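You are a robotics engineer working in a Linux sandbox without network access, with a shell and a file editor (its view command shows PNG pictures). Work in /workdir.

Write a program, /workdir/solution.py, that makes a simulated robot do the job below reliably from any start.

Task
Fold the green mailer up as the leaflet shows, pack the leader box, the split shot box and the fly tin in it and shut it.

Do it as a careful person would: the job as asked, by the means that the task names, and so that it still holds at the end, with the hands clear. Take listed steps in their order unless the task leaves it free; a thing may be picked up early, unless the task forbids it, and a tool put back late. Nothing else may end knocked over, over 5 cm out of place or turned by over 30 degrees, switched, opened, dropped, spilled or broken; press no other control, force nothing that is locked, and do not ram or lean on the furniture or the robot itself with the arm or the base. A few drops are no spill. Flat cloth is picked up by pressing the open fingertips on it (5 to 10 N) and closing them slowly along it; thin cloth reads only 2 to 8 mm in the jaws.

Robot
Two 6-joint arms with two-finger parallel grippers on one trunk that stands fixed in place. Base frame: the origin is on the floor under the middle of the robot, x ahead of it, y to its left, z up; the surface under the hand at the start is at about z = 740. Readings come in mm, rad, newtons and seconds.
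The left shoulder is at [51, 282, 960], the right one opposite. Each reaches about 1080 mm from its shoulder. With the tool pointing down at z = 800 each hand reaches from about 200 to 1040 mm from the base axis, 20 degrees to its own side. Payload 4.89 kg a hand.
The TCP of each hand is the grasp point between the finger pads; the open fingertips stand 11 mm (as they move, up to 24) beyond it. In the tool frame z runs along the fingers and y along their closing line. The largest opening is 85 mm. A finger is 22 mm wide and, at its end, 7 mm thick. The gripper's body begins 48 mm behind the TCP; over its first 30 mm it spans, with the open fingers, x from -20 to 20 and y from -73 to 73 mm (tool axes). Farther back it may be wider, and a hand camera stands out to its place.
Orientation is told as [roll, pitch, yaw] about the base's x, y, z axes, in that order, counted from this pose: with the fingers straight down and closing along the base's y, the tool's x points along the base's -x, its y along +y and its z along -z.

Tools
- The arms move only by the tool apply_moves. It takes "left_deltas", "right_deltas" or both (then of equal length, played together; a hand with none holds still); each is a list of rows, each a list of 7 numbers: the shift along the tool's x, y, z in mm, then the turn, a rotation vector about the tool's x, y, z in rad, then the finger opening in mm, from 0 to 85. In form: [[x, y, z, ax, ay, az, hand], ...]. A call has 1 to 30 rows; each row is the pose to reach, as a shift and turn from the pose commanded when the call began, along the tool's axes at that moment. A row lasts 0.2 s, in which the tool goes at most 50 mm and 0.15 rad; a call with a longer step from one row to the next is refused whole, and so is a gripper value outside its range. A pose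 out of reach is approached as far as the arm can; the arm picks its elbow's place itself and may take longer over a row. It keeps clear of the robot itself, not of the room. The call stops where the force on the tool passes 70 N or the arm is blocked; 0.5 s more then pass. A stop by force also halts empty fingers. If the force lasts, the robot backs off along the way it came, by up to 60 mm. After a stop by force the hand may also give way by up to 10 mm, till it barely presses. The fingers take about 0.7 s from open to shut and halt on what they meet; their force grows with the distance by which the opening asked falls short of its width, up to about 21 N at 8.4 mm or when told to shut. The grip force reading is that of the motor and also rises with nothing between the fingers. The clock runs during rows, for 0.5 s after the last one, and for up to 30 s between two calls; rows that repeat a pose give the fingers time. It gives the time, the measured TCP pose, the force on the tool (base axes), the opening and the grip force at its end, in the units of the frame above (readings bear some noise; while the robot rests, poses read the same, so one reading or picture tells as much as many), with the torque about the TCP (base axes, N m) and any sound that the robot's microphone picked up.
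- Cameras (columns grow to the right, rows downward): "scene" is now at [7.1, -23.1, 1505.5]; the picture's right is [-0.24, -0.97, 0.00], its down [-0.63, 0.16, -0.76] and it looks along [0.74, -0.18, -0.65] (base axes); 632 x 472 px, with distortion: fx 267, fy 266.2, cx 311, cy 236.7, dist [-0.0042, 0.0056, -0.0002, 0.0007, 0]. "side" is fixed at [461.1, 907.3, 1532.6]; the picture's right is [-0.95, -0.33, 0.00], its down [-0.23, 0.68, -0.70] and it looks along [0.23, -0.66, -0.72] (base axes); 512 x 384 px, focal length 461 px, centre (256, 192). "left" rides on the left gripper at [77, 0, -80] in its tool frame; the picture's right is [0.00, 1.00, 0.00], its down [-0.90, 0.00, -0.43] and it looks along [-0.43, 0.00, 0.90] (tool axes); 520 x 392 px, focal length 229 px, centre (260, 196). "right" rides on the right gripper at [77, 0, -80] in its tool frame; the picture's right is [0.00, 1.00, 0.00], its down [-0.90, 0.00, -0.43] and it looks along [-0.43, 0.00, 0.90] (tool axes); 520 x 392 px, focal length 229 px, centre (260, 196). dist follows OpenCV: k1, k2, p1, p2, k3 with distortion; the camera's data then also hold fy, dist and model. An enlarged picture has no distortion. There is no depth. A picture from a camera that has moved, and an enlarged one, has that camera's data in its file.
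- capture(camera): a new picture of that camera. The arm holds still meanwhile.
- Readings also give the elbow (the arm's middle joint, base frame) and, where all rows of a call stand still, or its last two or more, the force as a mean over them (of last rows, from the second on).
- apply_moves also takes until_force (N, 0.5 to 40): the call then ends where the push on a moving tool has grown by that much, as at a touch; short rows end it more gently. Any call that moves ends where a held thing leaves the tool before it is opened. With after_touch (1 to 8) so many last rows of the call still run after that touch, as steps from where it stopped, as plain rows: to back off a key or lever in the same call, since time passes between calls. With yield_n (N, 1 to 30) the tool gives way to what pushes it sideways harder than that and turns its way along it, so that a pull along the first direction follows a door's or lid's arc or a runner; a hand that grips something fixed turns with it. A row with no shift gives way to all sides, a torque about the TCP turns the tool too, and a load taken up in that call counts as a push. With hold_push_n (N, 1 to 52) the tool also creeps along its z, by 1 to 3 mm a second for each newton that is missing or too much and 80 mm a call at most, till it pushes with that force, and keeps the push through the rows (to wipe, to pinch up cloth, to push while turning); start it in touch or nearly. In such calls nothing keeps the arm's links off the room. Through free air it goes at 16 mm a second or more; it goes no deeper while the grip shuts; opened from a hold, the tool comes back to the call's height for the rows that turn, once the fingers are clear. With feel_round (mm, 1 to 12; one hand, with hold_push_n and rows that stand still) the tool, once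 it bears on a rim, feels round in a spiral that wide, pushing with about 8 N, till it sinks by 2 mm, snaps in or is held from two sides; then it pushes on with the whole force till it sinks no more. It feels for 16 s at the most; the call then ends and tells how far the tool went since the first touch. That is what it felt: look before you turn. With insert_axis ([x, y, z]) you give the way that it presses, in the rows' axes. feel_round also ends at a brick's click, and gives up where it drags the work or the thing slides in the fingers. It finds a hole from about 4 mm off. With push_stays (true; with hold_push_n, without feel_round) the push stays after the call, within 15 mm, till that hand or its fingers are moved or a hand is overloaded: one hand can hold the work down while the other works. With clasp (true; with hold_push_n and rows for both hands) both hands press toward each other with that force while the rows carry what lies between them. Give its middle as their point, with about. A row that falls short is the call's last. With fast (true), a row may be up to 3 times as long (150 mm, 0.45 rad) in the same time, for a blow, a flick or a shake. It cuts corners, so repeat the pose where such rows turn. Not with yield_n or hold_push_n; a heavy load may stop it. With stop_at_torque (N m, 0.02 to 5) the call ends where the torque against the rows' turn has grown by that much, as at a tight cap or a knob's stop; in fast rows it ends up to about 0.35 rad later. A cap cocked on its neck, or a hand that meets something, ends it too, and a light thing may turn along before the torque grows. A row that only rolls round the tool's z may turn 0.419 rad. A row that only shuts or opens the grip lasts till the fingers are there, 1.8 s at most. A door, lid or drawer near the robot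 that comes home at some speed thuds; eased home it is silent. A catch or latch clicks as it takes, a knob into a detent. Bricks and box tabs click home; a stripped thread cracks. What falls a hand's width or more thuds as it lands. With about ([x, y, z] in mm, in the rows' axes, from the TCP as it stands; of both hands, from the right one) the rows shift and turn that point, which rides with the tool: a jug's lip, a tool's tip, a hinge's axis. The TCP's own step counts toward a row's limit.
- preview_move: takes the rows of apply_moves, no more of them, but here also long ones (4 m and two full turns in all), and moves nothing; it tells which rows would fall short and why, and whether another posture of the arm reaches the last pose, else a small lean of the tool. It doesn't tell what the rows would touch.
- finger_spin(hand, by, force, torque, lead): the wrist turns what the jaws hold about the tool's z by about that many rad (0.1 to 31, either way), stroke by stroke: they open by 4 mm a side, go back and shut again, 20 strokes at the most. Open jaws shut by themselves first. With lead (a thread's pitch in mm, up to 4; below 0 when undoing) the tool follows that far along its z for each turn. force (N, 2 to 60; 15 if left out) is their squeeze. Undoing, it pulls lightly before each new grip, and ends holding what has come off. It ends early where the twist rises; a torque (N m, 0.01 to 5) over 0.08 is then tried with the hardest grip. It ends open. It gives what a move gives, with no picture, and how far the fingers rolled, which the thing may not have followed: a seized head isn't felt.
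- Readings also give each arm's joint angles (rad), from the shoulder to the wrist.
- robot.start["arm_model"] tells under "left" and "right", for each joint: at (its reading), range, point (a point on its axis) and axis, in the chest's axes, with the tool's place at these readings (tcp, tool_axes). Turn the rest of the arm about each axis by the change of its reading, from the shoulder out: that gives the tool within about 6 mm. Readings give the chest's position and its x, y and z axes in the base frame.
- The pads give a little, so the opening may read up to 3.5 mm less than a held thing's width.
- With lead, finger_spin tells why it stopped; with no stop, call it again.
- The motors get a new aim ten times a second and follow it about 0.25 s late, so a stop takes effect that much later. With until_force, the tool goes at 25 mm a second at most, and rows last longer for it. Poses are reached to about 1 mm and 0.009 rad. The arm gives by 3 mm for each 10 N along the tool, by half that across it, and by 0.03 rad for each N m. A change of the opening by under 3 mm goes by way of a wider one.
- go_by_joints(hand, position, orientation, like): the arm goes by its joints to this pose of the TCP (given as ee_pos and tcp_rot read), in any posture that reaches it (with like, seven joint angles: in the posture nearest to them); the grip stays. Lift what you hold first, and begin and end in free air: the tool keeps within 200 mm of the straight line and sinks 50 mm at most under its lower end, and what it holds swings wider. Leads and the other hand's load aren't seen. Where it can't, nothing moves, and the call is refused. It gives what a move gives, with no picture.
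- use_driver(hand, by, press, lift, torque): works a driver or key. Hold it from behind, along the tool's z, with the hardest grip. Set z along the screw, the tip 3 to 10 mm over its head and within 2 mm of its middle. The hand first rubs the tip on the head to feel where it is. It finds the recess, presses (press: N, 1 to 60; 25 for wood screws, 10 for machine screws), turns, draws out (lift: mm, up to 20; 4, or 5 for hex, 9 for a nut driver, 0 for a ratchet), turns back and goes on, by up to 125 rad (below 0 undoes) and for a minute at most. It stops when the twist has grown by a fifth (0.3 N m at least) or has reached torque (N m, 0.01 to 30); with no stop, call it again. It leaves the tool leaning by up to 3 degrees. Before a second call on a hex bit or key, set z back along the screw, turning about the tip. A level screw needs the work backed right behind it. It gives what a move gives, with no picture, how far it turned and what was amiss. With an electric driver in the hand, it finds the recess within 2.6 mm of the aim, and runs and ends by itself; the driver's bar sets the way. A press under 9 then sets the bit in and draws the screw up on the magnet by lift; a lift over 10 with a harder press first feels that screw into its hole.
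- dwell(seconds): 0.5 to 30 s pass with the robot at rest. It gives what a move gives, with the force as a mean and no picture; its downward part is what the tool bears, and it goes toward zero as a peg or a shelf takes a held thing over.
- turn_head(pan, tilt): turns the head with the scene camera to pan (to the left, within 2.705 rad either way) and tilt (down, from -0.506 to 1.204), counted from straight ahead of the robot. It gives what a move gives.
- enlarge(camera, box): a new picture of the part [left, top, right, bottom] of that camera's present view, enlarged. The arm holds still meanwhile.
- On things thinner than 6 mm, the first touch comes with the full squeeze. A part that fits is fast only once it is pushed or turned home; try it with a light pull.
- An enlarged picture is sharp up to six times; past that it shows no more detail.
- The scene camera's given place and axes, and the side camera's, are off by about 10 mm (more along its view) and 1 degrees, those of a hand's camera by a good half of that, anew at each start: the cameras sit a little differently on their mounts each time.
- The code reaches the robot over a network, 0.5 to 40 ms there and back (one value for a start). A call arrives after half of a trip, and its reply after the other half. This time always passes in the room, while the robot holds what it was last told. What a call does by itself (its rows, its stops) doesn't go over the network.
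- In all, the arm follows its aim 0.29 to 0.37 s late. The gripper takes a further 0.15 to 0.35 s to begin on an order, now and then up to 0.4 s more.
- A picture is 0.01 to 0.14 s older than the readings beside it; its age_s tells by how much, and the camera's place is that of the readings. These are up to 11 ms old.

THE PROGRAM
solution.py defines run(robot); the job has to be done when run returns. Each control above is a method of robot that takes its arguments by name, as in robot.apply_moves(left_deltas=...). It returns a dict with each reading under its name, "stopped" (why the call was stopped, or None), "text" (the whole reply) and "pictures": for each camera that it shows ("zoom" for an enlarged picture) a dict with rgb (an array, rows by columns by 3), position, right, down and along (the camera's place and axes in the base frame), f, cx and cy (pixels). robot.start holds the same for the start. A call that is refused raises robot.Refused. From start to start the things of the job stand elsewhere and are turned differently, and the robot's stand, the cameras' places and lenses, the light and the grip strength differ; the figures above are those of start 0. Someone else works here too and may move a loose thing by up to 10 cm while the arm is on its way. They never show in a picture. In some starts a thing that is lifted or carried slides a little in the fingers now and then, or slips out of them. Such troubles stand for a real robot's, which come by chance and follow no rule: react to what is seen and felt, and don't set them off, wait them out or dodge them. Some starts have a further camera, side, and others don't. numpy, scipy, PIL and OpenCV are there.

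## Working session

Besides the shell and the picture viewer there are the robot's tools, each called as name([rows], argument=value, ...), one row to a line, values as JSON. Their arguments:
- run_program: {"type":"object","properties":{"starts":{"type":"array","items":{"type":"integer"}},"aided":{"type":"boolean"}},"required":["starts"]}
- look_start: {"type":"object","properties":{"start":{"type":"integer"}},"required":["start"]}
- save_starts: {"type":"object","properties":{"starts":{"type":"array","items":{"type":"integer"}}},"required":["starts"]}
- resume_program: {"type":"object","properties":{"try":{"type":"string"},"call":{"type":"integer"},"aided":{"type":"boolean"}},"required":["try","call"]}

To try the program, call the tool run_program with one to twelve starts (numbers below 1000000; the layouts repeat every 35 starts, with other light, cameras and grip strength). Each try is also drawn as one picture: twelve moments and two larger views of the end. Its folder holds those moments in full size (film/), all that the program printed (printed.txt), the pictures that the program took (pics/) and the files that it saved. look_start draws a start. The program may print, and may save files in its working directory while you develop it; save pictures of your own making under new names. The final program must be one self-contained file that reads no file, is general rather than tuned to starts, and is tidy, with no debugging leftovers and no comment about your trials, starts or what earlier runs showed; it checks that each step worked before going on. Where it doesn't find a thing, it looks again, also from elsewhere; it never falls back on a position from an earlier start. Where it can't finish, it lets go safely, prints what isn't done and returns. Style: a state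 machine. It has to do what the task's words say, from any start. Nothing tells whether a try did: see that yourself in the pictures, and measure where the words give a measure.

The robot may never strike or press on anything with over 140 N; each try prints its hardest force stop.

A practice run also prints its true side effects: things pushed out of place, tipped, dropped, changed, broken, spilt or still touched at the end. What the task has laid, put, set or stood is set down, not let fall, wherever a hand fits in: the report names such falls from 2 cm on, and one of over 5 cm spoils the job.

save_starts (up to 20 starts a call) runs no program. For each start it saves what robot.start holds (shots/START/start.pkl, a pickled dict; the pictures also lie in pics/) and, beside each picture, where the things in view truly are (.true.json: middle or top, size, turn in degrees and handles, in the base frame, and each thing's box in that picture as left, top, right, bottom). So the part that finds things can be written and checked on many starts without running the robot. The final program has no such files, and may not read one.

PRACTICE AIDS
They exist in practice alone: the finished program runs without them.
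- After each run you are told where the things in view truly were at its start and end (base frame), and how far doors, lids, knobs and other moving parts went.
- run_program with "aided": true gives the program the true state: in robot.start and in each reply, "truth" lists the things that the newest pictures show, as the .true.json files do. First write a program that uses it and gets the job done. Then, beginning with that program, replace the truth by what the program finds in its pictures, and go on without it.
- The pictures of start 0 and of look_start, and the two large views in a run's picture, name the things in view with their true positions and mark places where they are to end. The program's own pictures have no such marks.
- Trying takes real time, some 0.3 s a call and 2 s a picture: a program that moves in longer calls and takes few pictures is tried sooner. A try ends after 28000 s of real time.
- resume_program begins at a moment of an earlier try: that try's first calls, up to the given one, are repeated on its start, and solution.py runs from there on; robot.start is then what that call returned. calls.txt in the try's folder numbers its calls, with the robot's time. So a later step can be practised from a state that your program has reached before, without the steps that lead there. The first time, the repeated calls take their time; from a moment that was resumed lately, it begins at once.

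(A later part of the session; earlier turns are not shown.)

```bash
cd /workdir && cat dev/p4_job.py | head -520
```

```text
# ---------------------------------------------------------------- moving and looking about the mailer

def blend(at, stations, values):
    return vec(*(np.interp(at, stations, column) for column in zip(*values)))


def standing(u, v, axes, gap, height):
    """The pose whose lowest fingertip corner is at that height."""
    return Pose(vec(u, v, height + reach_toward(axes, -Z, gap)), axes, gap)


def aside(hand):
    return Pose(vec(SIDE[hand] * 220, -50, 130), aim(Z, -Y), 0)


def lookout(hand):
    s = SIDE[hand]
    return Pose(vec(s * 180, -70, 240), aim((0.25 * s, -0.1, 1), (s, -0.45, 0)), 85)


def home(hand):
    """A pose in the base frame, clear of the table and out of the head's view."""
    return Pose(vec(480, -SIDE[hand] * 340, 1150), TOOL_DOWN, 85)


class Worker:
    """Keeps track of the mailer and moves the hands along poses given in its frame."""

    def __init__(self, robot):
        self.hands = Hands(robot)
        self.eyes = Eyes(robot, self.hands)
        self.mailer = self.bench = None
        self.folded = {}

    @property
    def place(self):
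        return self.mailer.place

    @property
    def angles(self):
        return self.mailer.angles

    def bent(self, changes):
        return {**self.angles, **changes}

    def local(self, pose):
        return placed(np.linalg.inv(self.place), pose)

    def at(self, hand):
        return self.local(self.hands.aimed[hand])

    def really_at(self, hand):
        return self.local(self.hands.measured(hand))

    def felt(self, hand):
        return self.place[:3, :3].T @ self.hands.force(hand)

    def go(self, paths, step=45.0):
        if not self.hands.move({hand: [placed(self.place, pose) for pose in path] for hand, path in paths.items()}, step):
            raise Failure("a hand was held up on its way")

    def travel(self, targets, height=100.0):
        """Up, across and down to each hand's pose, turning the way that the wrist allows."""
        paths = {}
        for hand, pose in targets.items():
            up, over = (shifted(end, lack(end.tip[2], height) * Z) for end in (self.at(hand), pose))
            paths[hand] = [up, over, pose]
            if abs(roll_of(placed(self.place, up)) - roll_of(placed(self.place, over))) > 160:
                paths[hand].insert(1, Pose((up.tip + over.tip) / 2, self.local(home(hand)).axes, pose.gap))
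        self.go(paths)

    def go_home(self):
        self.hands.move({hand: [home(hand)] for hand in HANDS})

    def let_go(self):
        """Eases both hands off whatever they touch and lifts them clear."""
        paths = {}
        for hand in HANDS:
            now = self.hands.measured(hand, min(85, self.hands.gap(hand) + 12))
            back = shifted(now, -now.axes[:, 2] * np.clip(TABLE_Z + 240 - now.tip[2], 0, 75))
            paths[hand] = [now, now, now, back, shifted(back, lack(back.tip[2], TABLE_Z + 240) * Z)]
        self.hands.move(paths, step=15)

    def viewpoint(self, hand, target, distance, axes):
        """The pose from which a hand's camera looks straight at the target."""
        seat = self.eyes.seats[hand]
        return Pose(target - axes @ (seat[:3, 3] + distance * seat[:3, 2] - tip_length(85) * Z), axes, 85)

    def view(self, camera, margin=30):
        return self.eyes.view(camera, widened(np.vstack(self.mailer.outlines()), margin))

    def overview(self):
        self.go_home()
        return self.eyes.view("scene", Chart((400, -800), (1200, 640), 20).points().reshape(-1, 3))

    def observe(self, expected):
        """Looks with all three cameras where the mailer is now, and whether the creases are folded as expected."""
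        guesses = [Mailer(self.mailer.x, self.mailer.y, self.mailer.yaw, {**self.folded, **expected}), self.mailer]
        for _ in range(3):
            self.travel({hand: lookout(hand) for hand in HANDS})
            extent = widened(np.vstack([outline for guess in guesses for outline in guess.outlines()]), 30)
            views = [self.eyes.view(camera, extent) for camera in CAMERAS]
            mailer = follow(guesses, views, expected)
            if support(mailer, views).mean() > 0.62:
                self.mailer = mailer
                return views
            view = self.overview()
            found, _ = best_match(locate_mailer(view, guess.angles) for guess in guesses)
            if found:
                found = fit_edges(found, [view], (15, 8, 4))
                guesses = [found.bent(guess.angles) for guess in guesses]
        raise Failure("the mailer cannot be made out")

    def confirm(self, expected, tolerance, besides=()):
        """Checks that a fold has taken, and notes it together with the creases that it bends by the way."""
        self.folded.update(besides)
        self.observe(expected)
        for name, angle in expected.items():
            if self.angles[name] < angle - tolerance:
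                raise Failure(f"the {name} stays at {self.angles[name]:.0f} degrees")
        self.folded.update(expected)


# ---------------------------------------------------------------- folding

def side_angles(hand, outer, top, inner):
    return {hand + " outer wall": outer, hand + " wall top": top, hand + " inner wall": inner}


def beside_edge(name, offset):
    panel = PANELS[name]
    tip = vec(*panel.hinge[:2], 8) + offset + panel.outward * (panel.length + PAD_HALF_WIDTH + 8)
    return Pose(tip, aim(Z, panel.outward), 0)


def scoop(name, offset, radius, angle, lean):
    """A fingertip under a panel that is hinged on the table, leaning away from its crease."""
    panel = PANELS[name]
    c, s = cos_sin(lean)
    axes = aim(s * panel.outward + c * Z, panel.outward)
    c, s = cos_sin(angle)
    corner = panel.hinge + offset + panel.outward * (radius * c + CARD / 2 * s) + Z * (radius * s - CARD / 2 * c)
    tip = corner + PAD_HALF_WIDTH * axes[:, 0]
    return Pose(vec(*tip[:2], max(tip[2], 1 + reach_toward(axes, -Z))), axes, 0)


def spanning(hand, point, finger, lean, gap):
    """The jaws open along v with one fingertip, the near (1) or the far (-1), at a point."""
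    c, s = cos_sin(lean)
    return Pose(point + finger * gap / 2 * vec(0, c, s), aim((0, -s, c), SIDE[hand] * X), gap)


class Folder(Worker):
    """The folds of the leaflet. Card springs back, so each is bent well past its angle and held there."""

    def bear_down(self, hand, force):
        now = self.at(hand)
        self.go({hand: [pressing(standing(*now.tip[:2], now.axes, now.gap, CARD), -force * Z)]}, step=6)

    def let_up(self, hand):
        now = self.at(hand)
        self.go({hand: [standing(*self.really_at(hand).tip[:2], now.axes, now.gap, 12)]}, step=12)

    def rub_up(self, hand, name, offset, squeeze, angle):
        """Presses a fingertip against a flat panel's edge and rubs it up along its arc."""
        panel = PANELS[name]
        outward, length, axes = panel.outward, panel.length, aim(Z, panel.outward)

        def on_arc(a, radius):
            c, s = cos_sin(a)
            return Pose(hinge + outward * (radius * c + PAD_HALF_WIDTH) + Z * (radius * s - 1.3), axes, 0)

        if self.angles[name] > 20:
            return
        hinge = panel.hinge + offset
        for attempt in range(3):
            bite = 2.5
            self.go({hand: [on_arc(0, length + 8), on_arc(0, length - bite)]}, step=4)
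            for _ in range(4):
                missing = squeeze + 2 * attempt - self.felt(hand) @ outward
                if missing < 2:
                    break
                bite += np.clip(missing / 2.2, 1, 5)
                self.go({hand: [on_arc(0, length - bite)] * 2}, step=3)
            error = (self.really_at(hand).tip - hinge) @ outward - PAD_HALF_WIDTH - length
            if abs(error) > 12:
                raise Failure(f"the edge of the {name} is not felt where it was seen")
            hinge, bite = hinge + error * outward, bite + error
            self.go({hand: [on_arc(a, length - bite) for a in (*steps(0, 9, 1.5), *steps(9, 30, 3.5))]})
            follows = self.felt(hand) @ outward > 2
            self.go({hand: [on_arc(a, length - np.interp(a, [30, 70], [bite, 2])) for a in steps(30, angle, 5)]})
            self.go({hand: [on_arc(angle - 8, length + 12)] + [on_arc(a, length + 16) for a in steps(angle - 8, 20, 20)]})
            if follows:
                return
        raise Failure(f"the {name} does not come up off the table")

    def raise_front_wall(self):
        name, offset = "front wall", -25 * X

        def under(a, radius=52):
            return scoop(name, offset, radius, a, np.interp(a, [10, 40], [20, 35]))

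        self.travel({"left": beside_edge(name, offset), "right": standing(-10, 20, aim((0, 0.5, 1), -Y), 70, 12)})
        self.bear_down("right", 38)
        self.rub_up("left", name, offset, 14, 60)
        self.go({"left": [under(5, 80), under(8, 66), under(8, 55)] + [under(a) for a in steps(8, 152, 7)]})
        self.hands.wait(9)
        self.go({"left": [under(a) for a in steps(152, 70, 12)] + [under(60, 90)]})
        self.let_up("right")
        self.confirm({name: 86}, 12, {"left front ear": -10, "right front ear": -10})

    def raise_back_wall(self):
        """The back wall has no free edge: one of its ears is raised, pinched and used as a handle."""
        name = "right back ear"

        def on_ear(wall, ear, slant, gap, back=0.0):
            c, s = cos_sin(slant)
            grip = Pose(vec(117, 72, CARD / 2) + back * vec(c, s, 0), aim((c, s, 0), -Y), gap)
            return placed(panel_frames({"back wall": wall, name: ear})[name], grip)

        def swung(wall, gap=0, back=0.0):
            ear = np.interp(wall, [first_wall, 90, 135, 150], [first_ear, 5, -10, -22])
            return on_ear(wall, ear, np.interp(wall, [0, 80], [15, 45]), gap, back)

        first_wall, first_ear = self.angles["back wall"], self.angles[name]
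        self.travel({"left": aside("left"), "right": shifted(beside_edge(name, 0), 100 * Z)})
        self.travel({"left": standing(0, 12, aim((0, -0.4, 1), -Y), 70, 12)})
        self.bear_down("left", 35)
        if first_wall < 30:
            first_ear = 48
            self.go({"right": [beside_edge(name, 0)]})
            self.rub_up("right", name, 0, 8, 60)
            self.go({"right": [scoop(name, 0, 62, 5, 15), scoop(name, 0, 50, 8, 15)]
                     + [scoop(name, 0, 40, a, np.interp(a, [10, 40], [15, 30])) for a in steps(0, 92, 8)]
                     + [scoop(name, 0, 45, 50, 30), scoop(name, 0, 70, 45, 30)]})
        self.go({"right": [swung(first_wall, 24, 45)]})
        self.go({"right": [swung(first_wall, 16)]}, step=10)
        self.go({"right": [swung(first_wall)] * 2})
        self.go({"right": [swung(a) for a in steps(first_wall, 85, 5)]})
        self.let_up("left")
        now = self.at("left")
        self.go({"left": [shifted(now, (0, -15, 90)), shifted(now, (-240, -60, 110))]})
        self.go({"right": [swung(a) for a in steps(85, 150, 5)]})
        self.hands.wait(9)
        self.go({"right": [swung(a) for a in steps(150, 86, 8)]})
        self.go({"right": [swung(86, 20)] * 2 + [swung(86, 20, 60)]})
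        self.confirm({"back wall": 85}, 12, {"left back ear": -10, name: 5})

    def fold_ears(self, hand):
        s, other = SIDE[hand], HAND[-SIDE[hand]]
        leans = {"back": ([0, 50, 140], [(1.1 * s, 0, 1), (0.9 * s, -0.35, 1), (0.3 * s, -0.4, 1)]),
                 "front": ([0, 90, 140], [(0.3 * s, -0.45, 1), (0.52 * s, -0.1, 1), (0.45 * s, 0.05, 1)])}

        def pushing(end, a):
            name, height = f"{hand} {end} ear", np.interp(a, [20, 100, 153], [63, 75, 64])
            spot = (s * 127, height if end == "back" else -height)
            pose = touching(self.bent({name: a}), name, spot, aim(blend(a, *leans[end]), -Y))
            return shifted(pose, lack(pose.tip[2], 7 + reach_toward(pose.axes, -Z)) * Z)

        self.travel({hand: shifted(pushing("back", -35), (s * 45, 0, 20)), other: standing(-s * 175, -5, aim((0, -0.1, 1), -Y), 76, 12)})
        self.bear_down(other, 35)
        for end in ("back", "front"):
            if end == "front":
                self.travel({hand: pushing(end, -35)}, height=85)
            self.go({hand: [pushing(end, a) for a in steps(-40, 153, 8)]})
            self.hands.wait(9)
            self.go({hand: [pushing(end, a) for a in steps(153, 65, 12)]})
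        self.let_up(other)
        self.confirm({hand + " back ear": 89, hand + " front ear": 91}, 18, {"front wall": 80, "back wall": 80})

    def straighten_walls(self):
        """Folding the ears leans the walls outward, where the ears' corners would be in the way of the side walls."""
        def on_front(a):
            return touching({"front wall": a}, "front wall", (-40, -104), aim((-0.2, -0.6, 1), -Y))

        def on_back(a):
            return touching({"back wall": a}, "left lid wing", (-126, 170), aim((-1.2, 0.1, 1), -Y))

        self.travel({"left": on_front(60), "right": standing(175, -5, aim((0, -0.1, 1), -Y), 76, 12)})
        self.bear_down("right", 25)
        self.go({"left": [on_front(a) for a in steps(60, 95, 6)]})
        self.hands.wait(3)
        self.go({"left": [on_front(a) for a in steps(95, 70, 4)]})
        self.travel({"left": shifted(on_back(110), -60 * X)}, height=85)
        self.go({"left": [shifted(on_back(62), -60 * X), on_back(62)] + [on_back(a) for a in steps(62, 97, 4)]})
        self.hands.wait(3)
        self.go({"left": [on_back(a) for a in steps(97, 75, 3)] + [shifted(on_back(75), -60 * X), aside("left")]})
        self.let_up("right")
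        self.confirm({"front wall": 85, "back wall": 85}, 4)

    def hold_base(self, hand, pose):
        """Takes one hand to a pose while the other holds the base down."""
        s, other = SIDE[hand], HAND[-SIDE[hand]]
        self.travel({hand: pose, other: standing(-s * 35, 2, aim((-0.08 * s, -0.1, 1), (-0.3 * s, -1, 0)), 0, 12)})
        self.bear_down(other, 30)

    def raise_side(self, hand):
        s = SIDE[hand]
        inner, outer, offset = hand + " inner wall", hand + " outer wall", -20 * Y

        def raised(wall, gap=0, back=0.0):
            grip = Pose(vec(s * (206 + back - min(wall / 12, 4.5)), 0, CARD / 2), aim((s, -0.3, 0), -Y), gap)
            return placed(panel_frames({outer: wall, inner: np.interp(wall, [0, 90], [45, 4])})[inner], grip)

        self.hold_base(hand, beside_edge(inner, offset))
        self.rub_up(hand, inner, offset, 9, 70)
        mouth = shifted(raised(0, 30), (s * 7, 0, -8))
        self.go({hand: [shifted(self.at(hand), lack(self.at(hand).tip[2], 50) * Z), shifted(mouth, (s * 45, 0, 28))]})
        self.go({hand: [mouth]}, step=12)
        self.go({hand: [raised(0, gap) for gap in (20, 8, 0, 0)]})
        self.go({hand: [raised(a) for a in steps(0, 91, 6)]})
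        self.hands.wait(2)
        self.go({hand: [raised(a) for a in steps(91, 48, 10)]})
        self.go({hand: [raised(48, 30)] * 2 + [raised(48, 30, 45)]})
        self.let_up(HAND[-s])
        self.confirm({outer: 47, inner: 23}, 15)

    def crease_top(self, hand):
        s, outer, top = SIDE[hand], hand + " outer wall", hand + " wall top"

        def on_top(wall, slope, ahead, force=0.0, off=0.0):
            """The fingers' flat end lies across the crease at the head of the outer wall."""
            c, sin = cos_sin(slope)
            normal, across = vec(s * c, 0, sin), vec(-s * sin, 0, c)
            axes = aim(normal - 0.15 * Y, -across)
            crease = carry(panel_frames({outer: wall})[outer], PANELS[top].hinge - 10 * Y)
            tip = crease + (CARD / 2 + off + reach_toward(axes, -normal)) * normal + ahead * across
            return pressing(Pose(tip, axes, 0), -force * normal)

        self.hold_base(hand, on_top(35, 48, -8, off=75))
        self.go({hand: [on_top(35, 48, -8, off=15)] + [on_top(a, 48, -8) for a in steps(35, 85, 8)] + [on_top(88, 40, 3)]})
        self.go({hand: [on_top(90, 35, 3, 8)] + [on_top(90, a, 3, 17) for a in steps(30, 98, 4)]})
        self.hands.wait(8)
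        self.go({hand: [on_top(90, 95, 3, off=5), on_top(90, 80, 0, off=70)]}, step=10)
        self.go({hand: [aside(hand)]})
        self.let_up(HAND[-s])
        self.confirm({top: 53}, 18, {outer: 51, hand + " inner wall": 26})

    def lock_side(self, hand):
        """Rolls the inner wall over the ears between the jaws, then presses its tab home."""
        s, clicks = SIDE[hand], self.hands.clicks
        face = PANELS["right outer wall"].hinge[0] + CARD / 2

        def astride(out, height, lean, gap):
            """The outer finger's tip so far outside the upright wall; the other finger reaches over it."""
            c, sin = cos_sin(lean)
            return Pose(vec(s * (face + out - gap / 2 * c), 0, height + gap / 2 * sin), aim((s * sin, -0.5, c), -Y), gap)

        def centred(height, gap):
            return shifted(astride(0, height, 0, 10), gap=gap)

        self.hold_base(hand, astride(75, 130, 10, 60))
        self.go({hand: [astride(75, 45, 35, 60)]})
        self.go({hand: [astride(0, 48, 35, 60)] + [astride(0, 48, lean, 40 + lean * 4 / 7) for lean in steps(35, 0, 5)]}, step=10)
        for _ in range(3):
            self.go({hand: [astride(0, 18, 0, 36)]}, step=5)
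            self.hands.wait(4)
            # Rising while the jaws close lifts the tab over the base, on which it would jam.
            self.go({hand: [astride(0, np.interp(gap, [8, 24], [29, 18]), 0, gap) for gap in steps(36, 8, 3.5)]})
            self.go({hand: [centred(29, 0)] * 2})
            if self.hands.gap(hand) < 12:
                break
        self.go({hand: [centred(height, 0) for height in (26, 23, 20, 20)]})
        self.hands.wait(2)
        self.go({hand: [centred(height, 24) for height in (20, 20, 20, 85)]})
        top = Pose(vec(s * 96, -8, 65.5), aim((0, -0.1, 1), s * X), 0)
        self.go({hand: [shifted(top, 20 * Z)] * 2})
        self.go({hand: [pressing(top, -22 * Z)]}, step=4)
        self.hands.wait(1)
        seated = self.hands.clicks > clicks or self.really_at(hand).tip[2] < top.tip[2] + 0.6
        self.go({hand: [shifted(top, 20 * Z)]}, step=10)
        self.go({hand: [aside(hand)]})
        self.let_up(HAND[-s])
        self.confirm(side_angles(hand, 90, 92, 87), 15)
        if not seated:
            raise Failure("the tab has not clicked into its slot")

    def steady(self, hand):
        """Stands two fingertips on the top of that hand's side wall."""
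        s = SIDE[hand]
        axes = aim((0.36 * s, 0, 1), s * X)
        pose = Pose(vec(s * 98.2, -17, 66) + 5 * axes[:, 0], axes, 50)
        self.travel({hand: shifted(pose, 10 * Z)})
        self.go({hand: [pressing(pose, -30 * Z)]}, step=5)

    def unsteady(self, hand):
        self.go({hand: [shifted(self.really_at(hand), 12 * Z, self.at(hand).gap)]}, step=8)
        self.go({hand: [shifted(self.at(hand), (SIDE[hand] * 40, -20, 30))]})

    def fold_wing(self, hand):
        """A wing has to lean in a little, so that it goes down between the side wall and the things."""
        s, name = SIDE[hand], hand + " lid wing"
        farthest = 158 if self.angles[name] < 80 else 165

        def pushing(a):
            wrist = blend(a, [0, 70, 150], [(1.2 * s, 0.1, 1), (s, -0.5, 1), (0.4 * s, -1.1, 1)])
            lid = np.interp(a, [0, 30, 150], [0, 4, 84 - self.angles["back wall"]])
            return touching(self.bent({name: a, "lid": lid}), name, (s * 128, 172), aim(wrist, -Y))

        self.steady(HAND[-s])
        self.go({hand: [shifted(pushing(-35), (s * 70, -60, 0)), shifted(pushing(-35), s * 60 * X), pushing(-35)]})
        self.go({hand: [pushing(a) for a in steps(-35, farthest, 8)]})
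        self.hands.wait(9)
        self.go({hand: [pushing(a) for a in steps(farthest, 65, 12)] + [aside(hand)]})
        self.unsteady(HAND[-s])
        self.confirm({name: 95}, 4.5)

    def on_lid(self, name, spot, lid, flap):
        return carry(panel_frames(self.bent({"lid": lid, "tuck flap": flap}))[name], (*spot, 0))

    def fold_flap(self, hand):
        s, name = SIDE[hand], "tuck flap"
        sag, first = 90 - self.angles["back wall"], self.angles[name]

        def pinching(flap, gap, back=0.0):
            grip = Pose(vec(s * 10, 250 + back, CARD / 2), aim(Y, s * X), gap)
            return placed(panel_frames(self.bent({"lid": -flap / 16, name: flap}))[name], grip)

        def pushing(flap, lean, gap):
            return spanning(hand, self.on_lid(name, (s * 10, 250), -5, flap), -1, lean, gap)

        self.steady(HAND[-s])
        self.travel({hand: pinching(first, 50, 40)}, height=245)
        self.go({hand: [pinching(first, 50)]}, step=12)
        self.go({hand: [pinching(first, gap) for gap in (30, 15, 0, 0, 0)]})
        self.go({hand: [pinching(a, 0) for a in steps(first, 80, 5)]})
        self.hands.wait(4)
        self.go({hand: [pushing(80, 75 - sag, gap) for gap in steps(3, 50, 6)]})
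        self.go({hand: [pushing(80, lean, 50) for lean in steps(75 - sag, 30, 6)] + [pushing(a, 30, 50) for a in steps(80, 120, 6)]})
        self.hands.wait(6)
        self.go({hand: [pushing(a, 30, 50) for a in steps(120, 45, 10)] + [shifted(pushing(45, 30, 50), 40 * Z)]})
        self.go({hand: [lookout(hand)]})
        self.unsteady(HAND[-s])
        self.confirm({name: 65}, 17)

    def shut_lid(self, hand):
        s = SIDE[hand]
        first = 180 - self.angles["back wall"] - self.angles["lid"]

        def spot(name, v, slope, flap):
            wall = np.interp(slope, [50, 85], [90, self.angles["back wall"]])
            return carry(panel_frames({"back wall": wall, "lid": 180 - wall - slope, "tuck flap": flap})[name], (s * 10, v, 0))

        def tucking(slope, flap, slack=1.0):
            """The near finger holds the flap in while the far one lies against the lid."""
            lean = np.interp(slope, [24, 60], [26, 0])
            near, far = spot("tuck flap", 245, slope, flap), spot("lid", 200, slope, flap)
            c, sin = cos_sin(slope)
            return spanning(hand, near, 1, lean, (far - near) @ (0, sin, c) / cos_sin(slope + lean)[1] + slack)

        def closing(slope, lean=4, gap=66):
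            return spanning(hand, spot("lid", np.interp(lean, [4, 24], [176, 168]), slope, 0), -1, lean, gap)

        self.steady(HAND[-s])
        if first > 16:
            self.travel({hand: shifted(tucking(first, 45, 25), 25 * Z)}, height=235)
            self.go({hand: [tucking(first, a, 25) for a in steps(39, 116, 6)]})
            self.go({hand: [tucking(first, 116, slack) for slack in steps(25, 1, 6)] + [tucking(a, 116) for a in steps(first, 16, 3)]})
            self.go({hand: [closing(16, lean, gap) for lean, gap in ((21, 46), (15, 46), (9, 53))]})
        self.travel({hand: closing(16)}, height=self.at(hand).tip[2])
        self.go({hand: [closing(a) for a in steps(16, 0, 3)] + [pressing(closing(0), -12 * Z)]}, step=4)
        self.hands.wait(12)
        down = self.really_at(hand).tip[2] < closing(0).tip[2]
        self.go({hand: [shifted(closing(0), 30 * Z)]}, step=8)
        self.travel({hand: lookout(hand)}, height=230)
        self.unsteady(HAND[-s])
        self.hands.wait(5)
        self.confirm({"lid": 91, "tuck flap": 88}, 6, {"back wall": 91})
        if not down:
            raise Failure("the lid does not go all the way down")

    def reopen_lid(self, hand):
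        """Pushes a lid whose flap has missed the front wall back upright, by the flap's edge."""
        s, name = SIDE[hand], "tuck flap"

        def pushing(lid):
            edge = self.on_lid(name, (s * 10, 270.5), lid, self.angles[name])
            return spanning(hand, edge - (0, 9, 18), 1, 0, 0)

        if 20 < self.angles["lid"] < 75:
            self.steady(HAND[-s])
            self.travel({hand: shifted(pushing(self.angles["lid"]), -25 * Y)}, height=235)
            self.go({hand: [pushing(a) for a in steps(self.angles["lid"], -30, 4)]}, step=12)
            self.hands.wait(9)
            self.go({hand: [pushing(a) for a in steps(-30, 35, 8)] + [lookout(hand)]})
            self.unsteady(HAND[-s])
        self.confirm({"lid": 10}, 40, {"back wall": 85})


# ---------------------------------------------------------------- making room and packing

def grip(name, slack):
    """The pose for holding a thing that stands on the table, in its frame."""
    return shifted(standing(0, -4, aim((0, -0.29, 1), -Y), 0, THINGS[name].grip), gap=THINGS[name].width + slack)


class Packer(Folder):
    """The whole job: besides folding, it sets up the workplace and handles the loose things."""

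    def __init__(self, robot):
        super().__init__(robot)
        self.goal = self.route = self.taken_from = None
        self.things = {}

    def find_things(self, view, names):
        edge, end = find_table(view) if self.bench is None else (self.bench.edge, self.bench.end)
        for name in names:
            lying, match = find_thing(view, name, Chart((edge, end), (1060, 620), 2.0))
            if match > 0.82:
                self.things[name] = lying

    def survey(self):
        """Finds the blank, the things and the free room, and names the state that has to come next."""
        for pan in (0, 0.25, -0.25):
            self.eyes.turn_head(pan, 0.85)
            view = self.overview()
            mailer, match = locate_mailer(view, {})
            if match > 0.65:
```

```bash
cd /workdir && sed -n 515,760p dev/p4_job.py; cat dev/shim.py; cat dev/mk.sh dev/sum.sh
```

```text
        """Finds the blank, the things and the free room, and names the state that has to come next."""
        for pan in (0, 0.25, -0.25):
            self.eyes.turn_head(pan, 0.85)
            view = self.overview()
            mailer, match = locate_mailer(view, {})
            if match > 0.65:
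                break
        else:
            raise Failure("the flat mailer is not to be seen")
        self.mailer = fit_edges(mailer, [view], (15, 8, 4, 3))
        if self.goal is None:
            hand = nearer_hand(self.place[:2, 3])
            self.hands.move({hand: [self.viewpoint(hand, carry(self.place, BLANK_MIDDLE), 400, TOOL_DOWN)]})
            self.mailer = fit_edges(self.mailer, [view, self.view(hand, 60)], (30, 20, 12, 8, 5, 3, 3), cameras=("scene", hand))
        self.find_things(view, THINGS)
        self.bench = Bench(view, self.mailer, self.things)
        self.eyes.bare_table = self.bench.bare
        if self.goal is None:
            self.goal = self.bench.workplace()
        self.route = self.bench.slide_path(self.mailer, self.goal, self.things)
        if self.bench.in_the_way(self.things, self.route):
            return "move a thing out of the way"
        return "slide the blank into place" if travel_of(self.route[0] - self.goal) > 20 else "calibrate the cameras"

    def slide(self):
        """Slides the blank over the table between the fingertips of both hands."""
        def caging(part, play, height):
            return {hand: [self.local(Pose(vec(*tip, TABLE_Z + height), TOOL_DOWN, 0)) for tip in nook_tips(part, nook, play)]
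                    for hand, nook in zip(HANDS, cage)}

        cage, stations = self.bench.stroke(self.route)
        if len(stations) < 2:
            raise Failure("the blank lies out of reach")
        self.go(caging(stations[:1], 14, 100))
        self.go(caging(stations[:1], 14, 12))
        self.go(caging(stations[:1], 14, -2), step=6)
        self.go(caging(stations, 1.5, -2), step=7)
        self.go(caging(stations[-1:], 8, 4), step=6)
        self.go(caging(stations[-1:], 8, 100))

    def calibrate(self):
        """Finds how the cameras sit on their mounts from views of the flat blank."""
        self.go_home()
        views = [self.view("scene")]
        for hand, s in SIDE.items():
            for axes in (aim(Z, (s, 0.1, 0)), lookout(hand).axes, aim((0, -0.3, 1), -Y), aim((0.2 * s, 0, 1), (-s, -0.1, 0))):
                self.go({hand: [self.viewpoint(hand, BLANK_MIDDLE, 330, axes)] * 3})
                views.append(self.view(hand))
            self.go_home()
        self.mailer = fit_edges(self.mailer, views, (20, 12, 8, 5, 3, 3, 2), cameras=CAMERAS)
        if support(self.mailer, views).mean() < 0.6:
            raise Failure("the views of the blank do not agree")

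    def check_blank(self):
        self.observe({"front wall": 60})
        if self.angles["front wall"] < 20 and travel_of(station_of(self.mailer) - self.goal) > 50:
            self.folded = {}
            return SURVEY
        return None

    def locate(self, name):
        """Looks for a thing on the table with the head, and failing that with the hands."""
        self.things.pop(name, None)
        self.find_things(self.overview(), [name])
        for x, y in ((600, -350), (600, 350), (820, -250), (820, 250), (550, 0)):
            if name not in self.things:
                hand = nearer_hand((x, y))
                self.hands.move({hand: [self.viewpoint(hand, vec(x, y, TABLE_Z), 460, TOOL_DOWN)]})
                self.find_things(self.eyes.view(hand, widened((x, y, TABLE_Z), 250)), [name])
                self.go_home()
        if name not in self.things:
            raise Failure(f"the {name} is not to be found")

    def grasp(self, hand, name):
        """The frame of a thing, with its y away from the hand's camera, that suits best for taking it off the table."""
        thing = THINGS[name]
        obstacles = np.vstack([self.mailer.rim(slice(None), RIM_POINT)]
                              + [thing_outline(*other) for other in self.things.items() if other[0] != name])
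        ways = [self.things[name] @ frame(turn(Z, a)) for a in range(90, 450, 180 if thing.length > thing.width else 10)]
        return min(ways, key=lambda way: self.bench.awkwardness(hand, placed(way, grip(name, 26)), obstacles))

    def look_closely(self, hand, name, margin):
        """Finds a thing anew with a hand's camera. Tells how far it is from where it was thought to be."""
        middle = self.things[name][:3, 3]
        view = self.eyes.view(hand, widened(middle + 9 * Z, margin))
        chart = Chart(middle[:2] - margin, middle[:2] + margin, 1.0)
        lying, match = best_match(find_thing(view, name, chart, floor) for floor in (0, -7, 7))
        if match < 0.7:
            return np.inf
        self.things[name] = lying
        return np.linalg.norm(lying[:3, 3] - middle)

    def reach_for(self, name):
        """Brings a hand down over a thing, looking on the way whether it is still there."""
        def hovering(height):
            return {hand: shifted(self.local(placed(self.grasp(hand, name), grip(name, 26))), height * Z)}

        for _ in range(5):
            if name not in self.things:
                self.locate(name)
            hand = nearer_hand(self.things[name][:2, 3])
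            self.travel(hovering(95))
            shift = self.look_closely(hand, name, 160)
            if shift < 25:
                self.travel(hovering(30), height=0)
                if self.look_closely(hand, name, 70) < 10:
                    return hand
            elif np.isinf(shift):
                del self.things[name]
        raise Failure(f"the {name} is not where it was seen")

    def pick_up(self, name):
        hand = self.reach_for(name)
        way = self.grasp(hand, name)
        grips = [self.local(placed(way, grip(name, slack))) for slack in (26, 10, 0, -12, -12)]
        self.travel({hand: shifted(grips[0], 30 * Z)}, height=0)
        self.go({hand: grips}, step=10)
        self.go({hand: [shifted(grips[-1], 23 * Z)]}, step=10)
        self.taken_from = {hand: grips[-1]}
        self.check_hold(hand, name)
        return hand

    def check_hold(self, hand, name):
        if abs(self.hands.gap(hand) + 1 - THINGS[name].width) > 5:
            self.taken_from = None
            raise Failure(f"the {name} is not in the fingers")

    def set_down(self, hand, pose, opening):
        self.go({hand: [shifted(pose, 20 * Z), pose]}, step=10)
        self.taken_from = None
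        self.go({hand: [shifted(pose, gap=pose.gap + opening)] * 3})

    def let_go(self):
        """A thing that is being carried is first taken back to where it stood."""
        if self.taken_from:
            with suppress(Failure):
                self.travel(self.taken_from)
            self.taken_from = None
        super().let_go()

    def park(self):
        name = self.bench.in_the_way(self.things, self.route)[0]
        spot = self.bench.parking_spot(name, self.things, self.route)
        hand = self.pick_up(name)
        laid = self.local(placed(spot, grip(name, -12)))
        self.go({hand: [shifted(laid, 23 * Z)]}, step=25)
        self.check_hold(hand, name)
        self.set_down(hand, laid, 30)
        self.go({hand: [shifted(self.at(hand), 100 * Z)]})
        self.things[name] = spot @ frame(turn(Z, 90))

    def find_inside(self, name):
        """The frame, in the mailer's, of a thing that is seen in it."""
        views = self.observe({})
        chart = Chart(self.place[:2, 3] - 115, self.place[:2, 3] + 115, 1.0)
        lying, match = best_match(find_thing(view, name, chart, CARD) for view in views)
        if match > 0.9:
            lying = np.linalg.inv(self.place) @ lying
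            if (abs(lying[:2, 3]) < (90, 50)).all():
                return lying
        return None

    def pack(self, name):
        """Lays a thing in its berth, tilted so that the hand keeps clear of the side wall."""
        thing = THINGS[name]
        edge = vec(-thing.high_side * thing.width / 2, 0, 0)
        tilt = turn(Y, -17 * thing.high_side)
        laid = placed(frame(tilt, vec(*thing.berth, CARD + 0.5) + edge - tilt @ edge), grip(name, -12))
        back = -laid.axes[:, 2] * (1, 0.3, 1)
        hand = self.pick_up(name)
        self.travel({hand: Pose(vec(SIDE[hand] * 250, -40, 100), laid.axes, laid.gap)}, height=25)
        self.check_hold(hand, name)
        self.travel({hand: shifted(laid, 20 * Z + 70 * back)})
        self.check_hold(hand, name)
        self.set_down(hand, laid, 18)
        self.go({hand: [shifted(self.at(hand), by) for by in (10 * Z, 10 * Z + 85 * back)]}, step=12)
        if self.find_inside(name) is None:
            raise Failure(f"the {name} is not seen in the mailer")
        del self.things[name]

    def recover(self):
        """Clears the hands after a failure and looks at what has become of the mailer."""
        self.let_go()
        if self.folded:
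            self.observe({})


# ---------------------------------------------------------------- the state machine

State = namedtuple("State", "action argument then otherwise", defaults=(None, None, None))
SURVEY = "survey the table"

# Unless a state or its action names another, the one below follows it, and after a failure it is tried again.
STATES = {
    SURVEY: State(Packer.survey),
    "move a thing out of the way": State(Packer.park, then=SURVEY, otherwise=SURVEY),
    "slide the blank into place": State(Packer.slide, then=SURVEY, otherwise=SURVEY),
    "calibrate the cameras": State(Packer.calibrate, otherwise=SURVEY),
    "check where the blank lies": State(Packer.check_blank),
    "raise the front wall": State(Packer.raise_front_wall, otherwise="check where the blank lies"),
    "raise the back wall": State(Packer.raise_back_wall),
    "fold the right ears in": State(Packer.fold_ears, "right"),
    "fold the left ears in": State(Packer.fold_ears, "left"),
    "straighten the walls": State(Packer.straighten_walls),
    "raise the right side": State(Packer.raise_side, "right"),
    "crease the top of the right side": State(Packer.crease_top, "right"),
    "lock the right side": State(Packer.lock_side, "right"),
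    "raise the left side": State(Packer.raise_side, "left"),
    "crease the top of the left side": State(Packer.crease_top, "left"),
    "lock the left side": State(Packer.lock_side, "left"),
    "pack the leader box": State(Packer.pack, "leader box"),
    "pack the fly tin": State(Packer.pack, "fly tin"),
    "pack the split shot box": State(Packer.pack, "split shot box"),
    "fold the right lid wing": State(Packer.fold_wing, "right"),
    "fold the left lid wing": State(Packer.fold_wing, "left"),
    "fold the tuck flap": State(Packer.fold_flap, "left", then="shut the lid"),
    "stand the lid up": State(Packer.reopen_lid, "left"),
    "shut the lid": State(Packer.shut_lid, "left", otherwise="stand the lid up"),
    "take the hands away": State(Packer.go_home),
}
MOST_FAILURES, MOST_VISITS = 4, 16


def run(robot):
    job, names = Packer(robot), list(STATES)
    visits, failures = Counter(), Counter()
    name, failed = SURVEY, False
    while name:
        state = STATES[name]
        visits[name] += 1
        if failures[name] >= MOST_FAILURES or visits[name] > MOST_VISITS:
            job.let_go()
            job.go_home()
            print("Not done:", ", ".join(names[names.index(name):-1]))
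            return
        try:
            if failed:
                job.recover()
            chosen = state.action(job, state.argument) if state.argument else state.action(job)
            name, failed = chosen or state.then or dict(zip(names, names[1:])).get(name), False
        except (Failure, robot.Refused) as trouble:
            print(f"Could not {name}: {trouble}.")
            failures[name] += 1
            name, failed = state.otherwise or name, True
    print("The mailer is folded, packed and shut.")

# ================= dev shim
import time
T0=time.time(); LOG=open('log.txt','w')
np.set_printoptions(precision=1, suppress=True, linewidth=200)
def log(*a): print(*a,file=LOG,flush=True)
SHORT={'front wall':'F','back wall':'B','lid':'lid','tuck flap':'T'}
def short(n): return SHORT.get(n,''.join(w[0] for w in n.split()))
def truth_angles(r): return {t['name'].replace('green mailer ',''):t['now'] for t in r.get('truth',[]) if 'now' in t}
def true_things(r): return {t['name']:table_frame(*t['centre'][:2],t['yaw']) for t in r.get('truth',[]) if t['name'] in THINGS}
class DevRobot:
    def __init__(s,robot): s.r=robot; s.start=robot.start; s.Refused=robot.Refused; s.n=0; s.job=None; s.prev={}; s.last=robot.start; s.pl=true_place(robot.start,np.eye(4)); s.ang=truth_angles(robot.start); s.th=true_things(robot.start)
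    def __getattr__(s,name):
        def f(**kw):
            r=getattr(s.r,name)(**kw); s.n+=1
            if 'truth' in r: s.last=r; s.ang.update(truth_angles(r)); s.pl=true_place(r,s.pl); s.th.update(true_things(r))
            if name in('apply_moves','dwell') and s.job is not None and VERBOSE:
                inv=np.linalg.inv(s.pl); out=[]
                for h in HANDS:
                    A=Rotation.from_euler('xyz',r[h+'_tcp_rot']).as_matrix()@TOOL_DOWN
                    tip=carry(inv,vec(*r[h+'_ee_pos'])+tip_length(r[h+'_finger_gap'])*A[:,2]); F=inv[:3,:3]@vec(*r[h+'_ft_force'])
                    if h+'_deltas' in kw: out.append(f"{h[0].upper()}({tip[0]:.0f},{tip[1]:.0f},{tip[2]:.1f})g{r[h+'_finger_gap']:.0f}")
                    if np.linalg.norm(F)>2 and (h+'_deltas' in kw or np.linalg.norm(F-s.prev.get(h,0))>5): s.prev[h]=F; out.append(f"f{h[0].upper()}({F[0]:.0f},{F[1]:.0f},{F[2]:.0f})")
                extra=[l.replace('; the commanded pose is now the measured one','').replace('the held thing left the tool','HELD')[:160] for l in r['text'].split('\n') if not re.match(r'(time|left_|right_|chest|head pan|stops so far|(left|right) joints allow)',l)]
                log(f" {s.n} t{r['time']:.0f}",*out,'|',s.changes(r),*extra)
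            elif 'truth' in r and VERBOSE:
                c=s.changes(r)
                if c: log(f' {s.n} {name} |',c)
            return r
        return f
    def changes(s,r):
        o={short(n):round(a) for n,a in truth_angles(r).items()}
        for t in r.get('truth',[]):
            if t['name']=='green mailer': o['M']=(*map(int,t['centre'][:2]),int(t['yaw']),t['tilt'])
            elif 'foot_top_z' in t and 'leaflet' not in t['name']:
                p=carry(np.linalg.inv(s.pl),t['centre'])
                if t['name'] in THINGS: o[t['name'][:3]]=(*map(int,p.round() if abs(p[0])<110 and abs(p[1])<70 else t['centre']),int(t['yaw']),t['tilt'])
        o={k:v for k,v in o.items() if np.abs(np.subtract(v,s.prev.get(k,0))).max()>1}
        c=' '.join(f'{k}={v}'.replace(' ','') for k,v in sorted(o.items())); s.prev.update(o); return c
def true_place(r,old):
    T={t['name'].replace('green mailer ',''):t for t in r.get('truth',[])}
    if 'green mailer' not in T: return old
    m=T['green mailer']; F=panel_frames(truth_angles(r)); a=[vec(0,0)]; b=[m['centre'][:2]]
    for n,t in T.items():
        if 'pivot' in t and (PANELS[n].parent=='base' or (n.endswith('top') and PANELS[n].parent in T)):
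            a.append(carry(F[n],PANELS[n].hinge)[:2]); b.append(t['pivot'][:2])
    a=np.array(a); b=np.array(b); best=min(m['yaw']+np.linspace(-.45,.45,19),key=lambda y:np.var(b-a@turn(Z,y)[:2,:2].T,0).sum()+.1*(y-m['yaw'])**2)
    return table_frame(*(b-a@turn(Z,best)[:2,:2].T).mean(0),best)
VERBOSE=True
import pickle,os,traceback
TAG=['start']; REC=[0]
def perr(m,pl):
    d=np.linalg.inv(pl)@m; return vec(d[0,3],d[1,3],np.degrees(np.arctan2(d[1,0],d[0,0])))
_View=View.__init__
def _keep(s,camera,picture,wood,mounts): _View(s,camera,picture,wood,mounts); s.picture=picture
View.__init__=_keep
_view=Eyes.view
def _rec(s,camera,points):
    v=_view(s,camera,points); R=s.robot; REC[0]+=1
    pic={k:x for k,x in v.picture.items() if k!='rgb'}; pic['png']=cv2.imencode('.png',v.picture['rgb'])[1]; m=R.job.mailer
    pickle.dump(dict(tag=TAG[0],n=R.n,camera=camera,pic=pic,mounts=dict(s.mounts),wood=s.wood[camera],pl=R.pl,ang=dict(R.ang),th=dict(R.th),raw=R.last.get('truth'),belief=m and (m.x,m.y,m.yaw,m.angles),things=dict(R.job.things),hands={h:tuple(s.hands.measured(h)) for h in HANDS}),open(f'v{REC[0]:03d}.pkl','wb'))
    return v
Eyes.view=_rec

def told(j): 
    R=j.eyes.robot; old=j.__dict__.setdefault('told',{}); aided=bool(R.ang)
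    o=[f'{short(k)}={v:.0f}'+(f'/{R.ang.get(k,0):.0f}' if aided and abs(v-R.ang.get(k,0))>4 else '') for k,v in j.angles.items() if abs(v-old.get(k,0))>3.5]
    j.told=dict(j.angles); return [vec(j.mailer.x,j.mailer.y,j.mailer.yaw).round(),perr(j.place,R.pl) if aided else '',*o]
def terr(j,n):
    R=j.eyes.robot
    if n not in R.th or n not in j.things: return j.things[n][:2,3] if n in j.things else None
    e=perr(j.things[n],R.th[n]); e[2]=wrapped(e[2],180)*(n!='fly tin'); return e
def after(name,say):
    f=getattr(Packer,name)
    def g(s,*a,**k):
        r=f(s,*a,**k); log(*say(s,r,*a)); return r
    setattr(Packer,name,g)
after('observe',lambda s,r,e:['>>  saw',f'{support(s.mailer,r).mean():.2f}',*told(s)])
after('look_closely',lambda s,r,h,n,m:['>>  close',n[:3],m,f'{r:.0f}',terr(s,n)])
after('find_inside',lambda s,r,n:['>>  inside',n[:3],r if r is None else perr(r,np.eye(4))])
def save(j,name):
    m=j.mailer; pickle.dump(dict(state=name,mailer=m and (m.x,m.y,m.yaw,m.angles),bench=j.bench and j.bench.__dict__,job={k:getattr(j,k) for k in('goal','route','things','folded')},
      eyes={k:v for k,v in j.eyes.__dict__.items() if k not in('robot','hands')},aimed={h:tuple(p) for h,p in j.hands.aimed.items()}),open(f'job{j.eyes.robot.n}.pkl','wb'))
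def load(j,path):
    d=pickle.load(open(path,'rb')); j.mailer=d['mailer'] and Mailer(*d['mailer']); j.__dict__.update(d['job']); j.eyes.__dict__.update(d['eyes']); j.hands.aimed={h:Pose(*p) for h,p in d['aimed'].items()}
    if d['bench']: j.bench=Bench.__new__(Bench); j.bench.__dict__.update(d['bench'])
    return d['state']
def wrap(name,f):
    def g(j,*a):
        TAG[0]=name; save(j,name); log('==',name,'call',j.eyes.robot.n)
        if name==STOP: raise Done
        try: r=f(j,*a)
        except Failure as e: log('>> FAIL',name,':',e); raise
        if name==SURVEY: log('>>  survey',*told(j),*[f'{n[0]}{terr(j,n)}' for n in THINGS],'goal',j.goal[:2],len(j.route))
        return r
    return g
class Done(Exception): pass
STOP=RESUME=None
_run=run; _init=Packer.__init__
def _init2(s,robot):
    _init(s,robot); robot.job=s
    if RESUME:
        first=load(s,RESUME); robot.n=int(re.findall(r'job(\d+)',RESUME)[0])+3; old=STATES[SURVEY]
        def jump(j): STATES[SURVEY]=old; return PRE(j) or first
        STATES[SURVEY]=State(jump)
Packer.__init__=_init2
def PRE(j): pass
def run(robot):
    d=DevRobot(robot)
    if RESUME: d.start=dict(d.start,pictures={c:d.capture(camera=c)['pictures'][c] for c in CAMERAS[::-1]})
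    for n,st in STATES.items(): STATES[n]=st._replace(action=wrap(n,st.action))
    try: _run(d); log('>> END',d.last.get('time'))
    except Done: pass
    except Exception: log('>> CRASH',traceback.format_exc())
#!/bin/bash
# mk.sh: body of run() on stdin
cd /workdir; cat dev/p[0-9]_*.py dev/shim.py > solution.py; cat >> solution.py; python3 -c "import ast;ast.parse(open('solution.py').read())"
#!/bin/bash
# sum.sh RUN: failures and ends of each try
for d in /workdir/runs/$1_*; do echo "## $(basename $d) $(grep -c '^==' $d/log.txt) states; last: $(grep '^==' $d/log.txt | tail -1)"; grep -A${A:-0} -E ">> (FAIL|CRASH|END)" $d/log.txt | cut -c1-200; done
```

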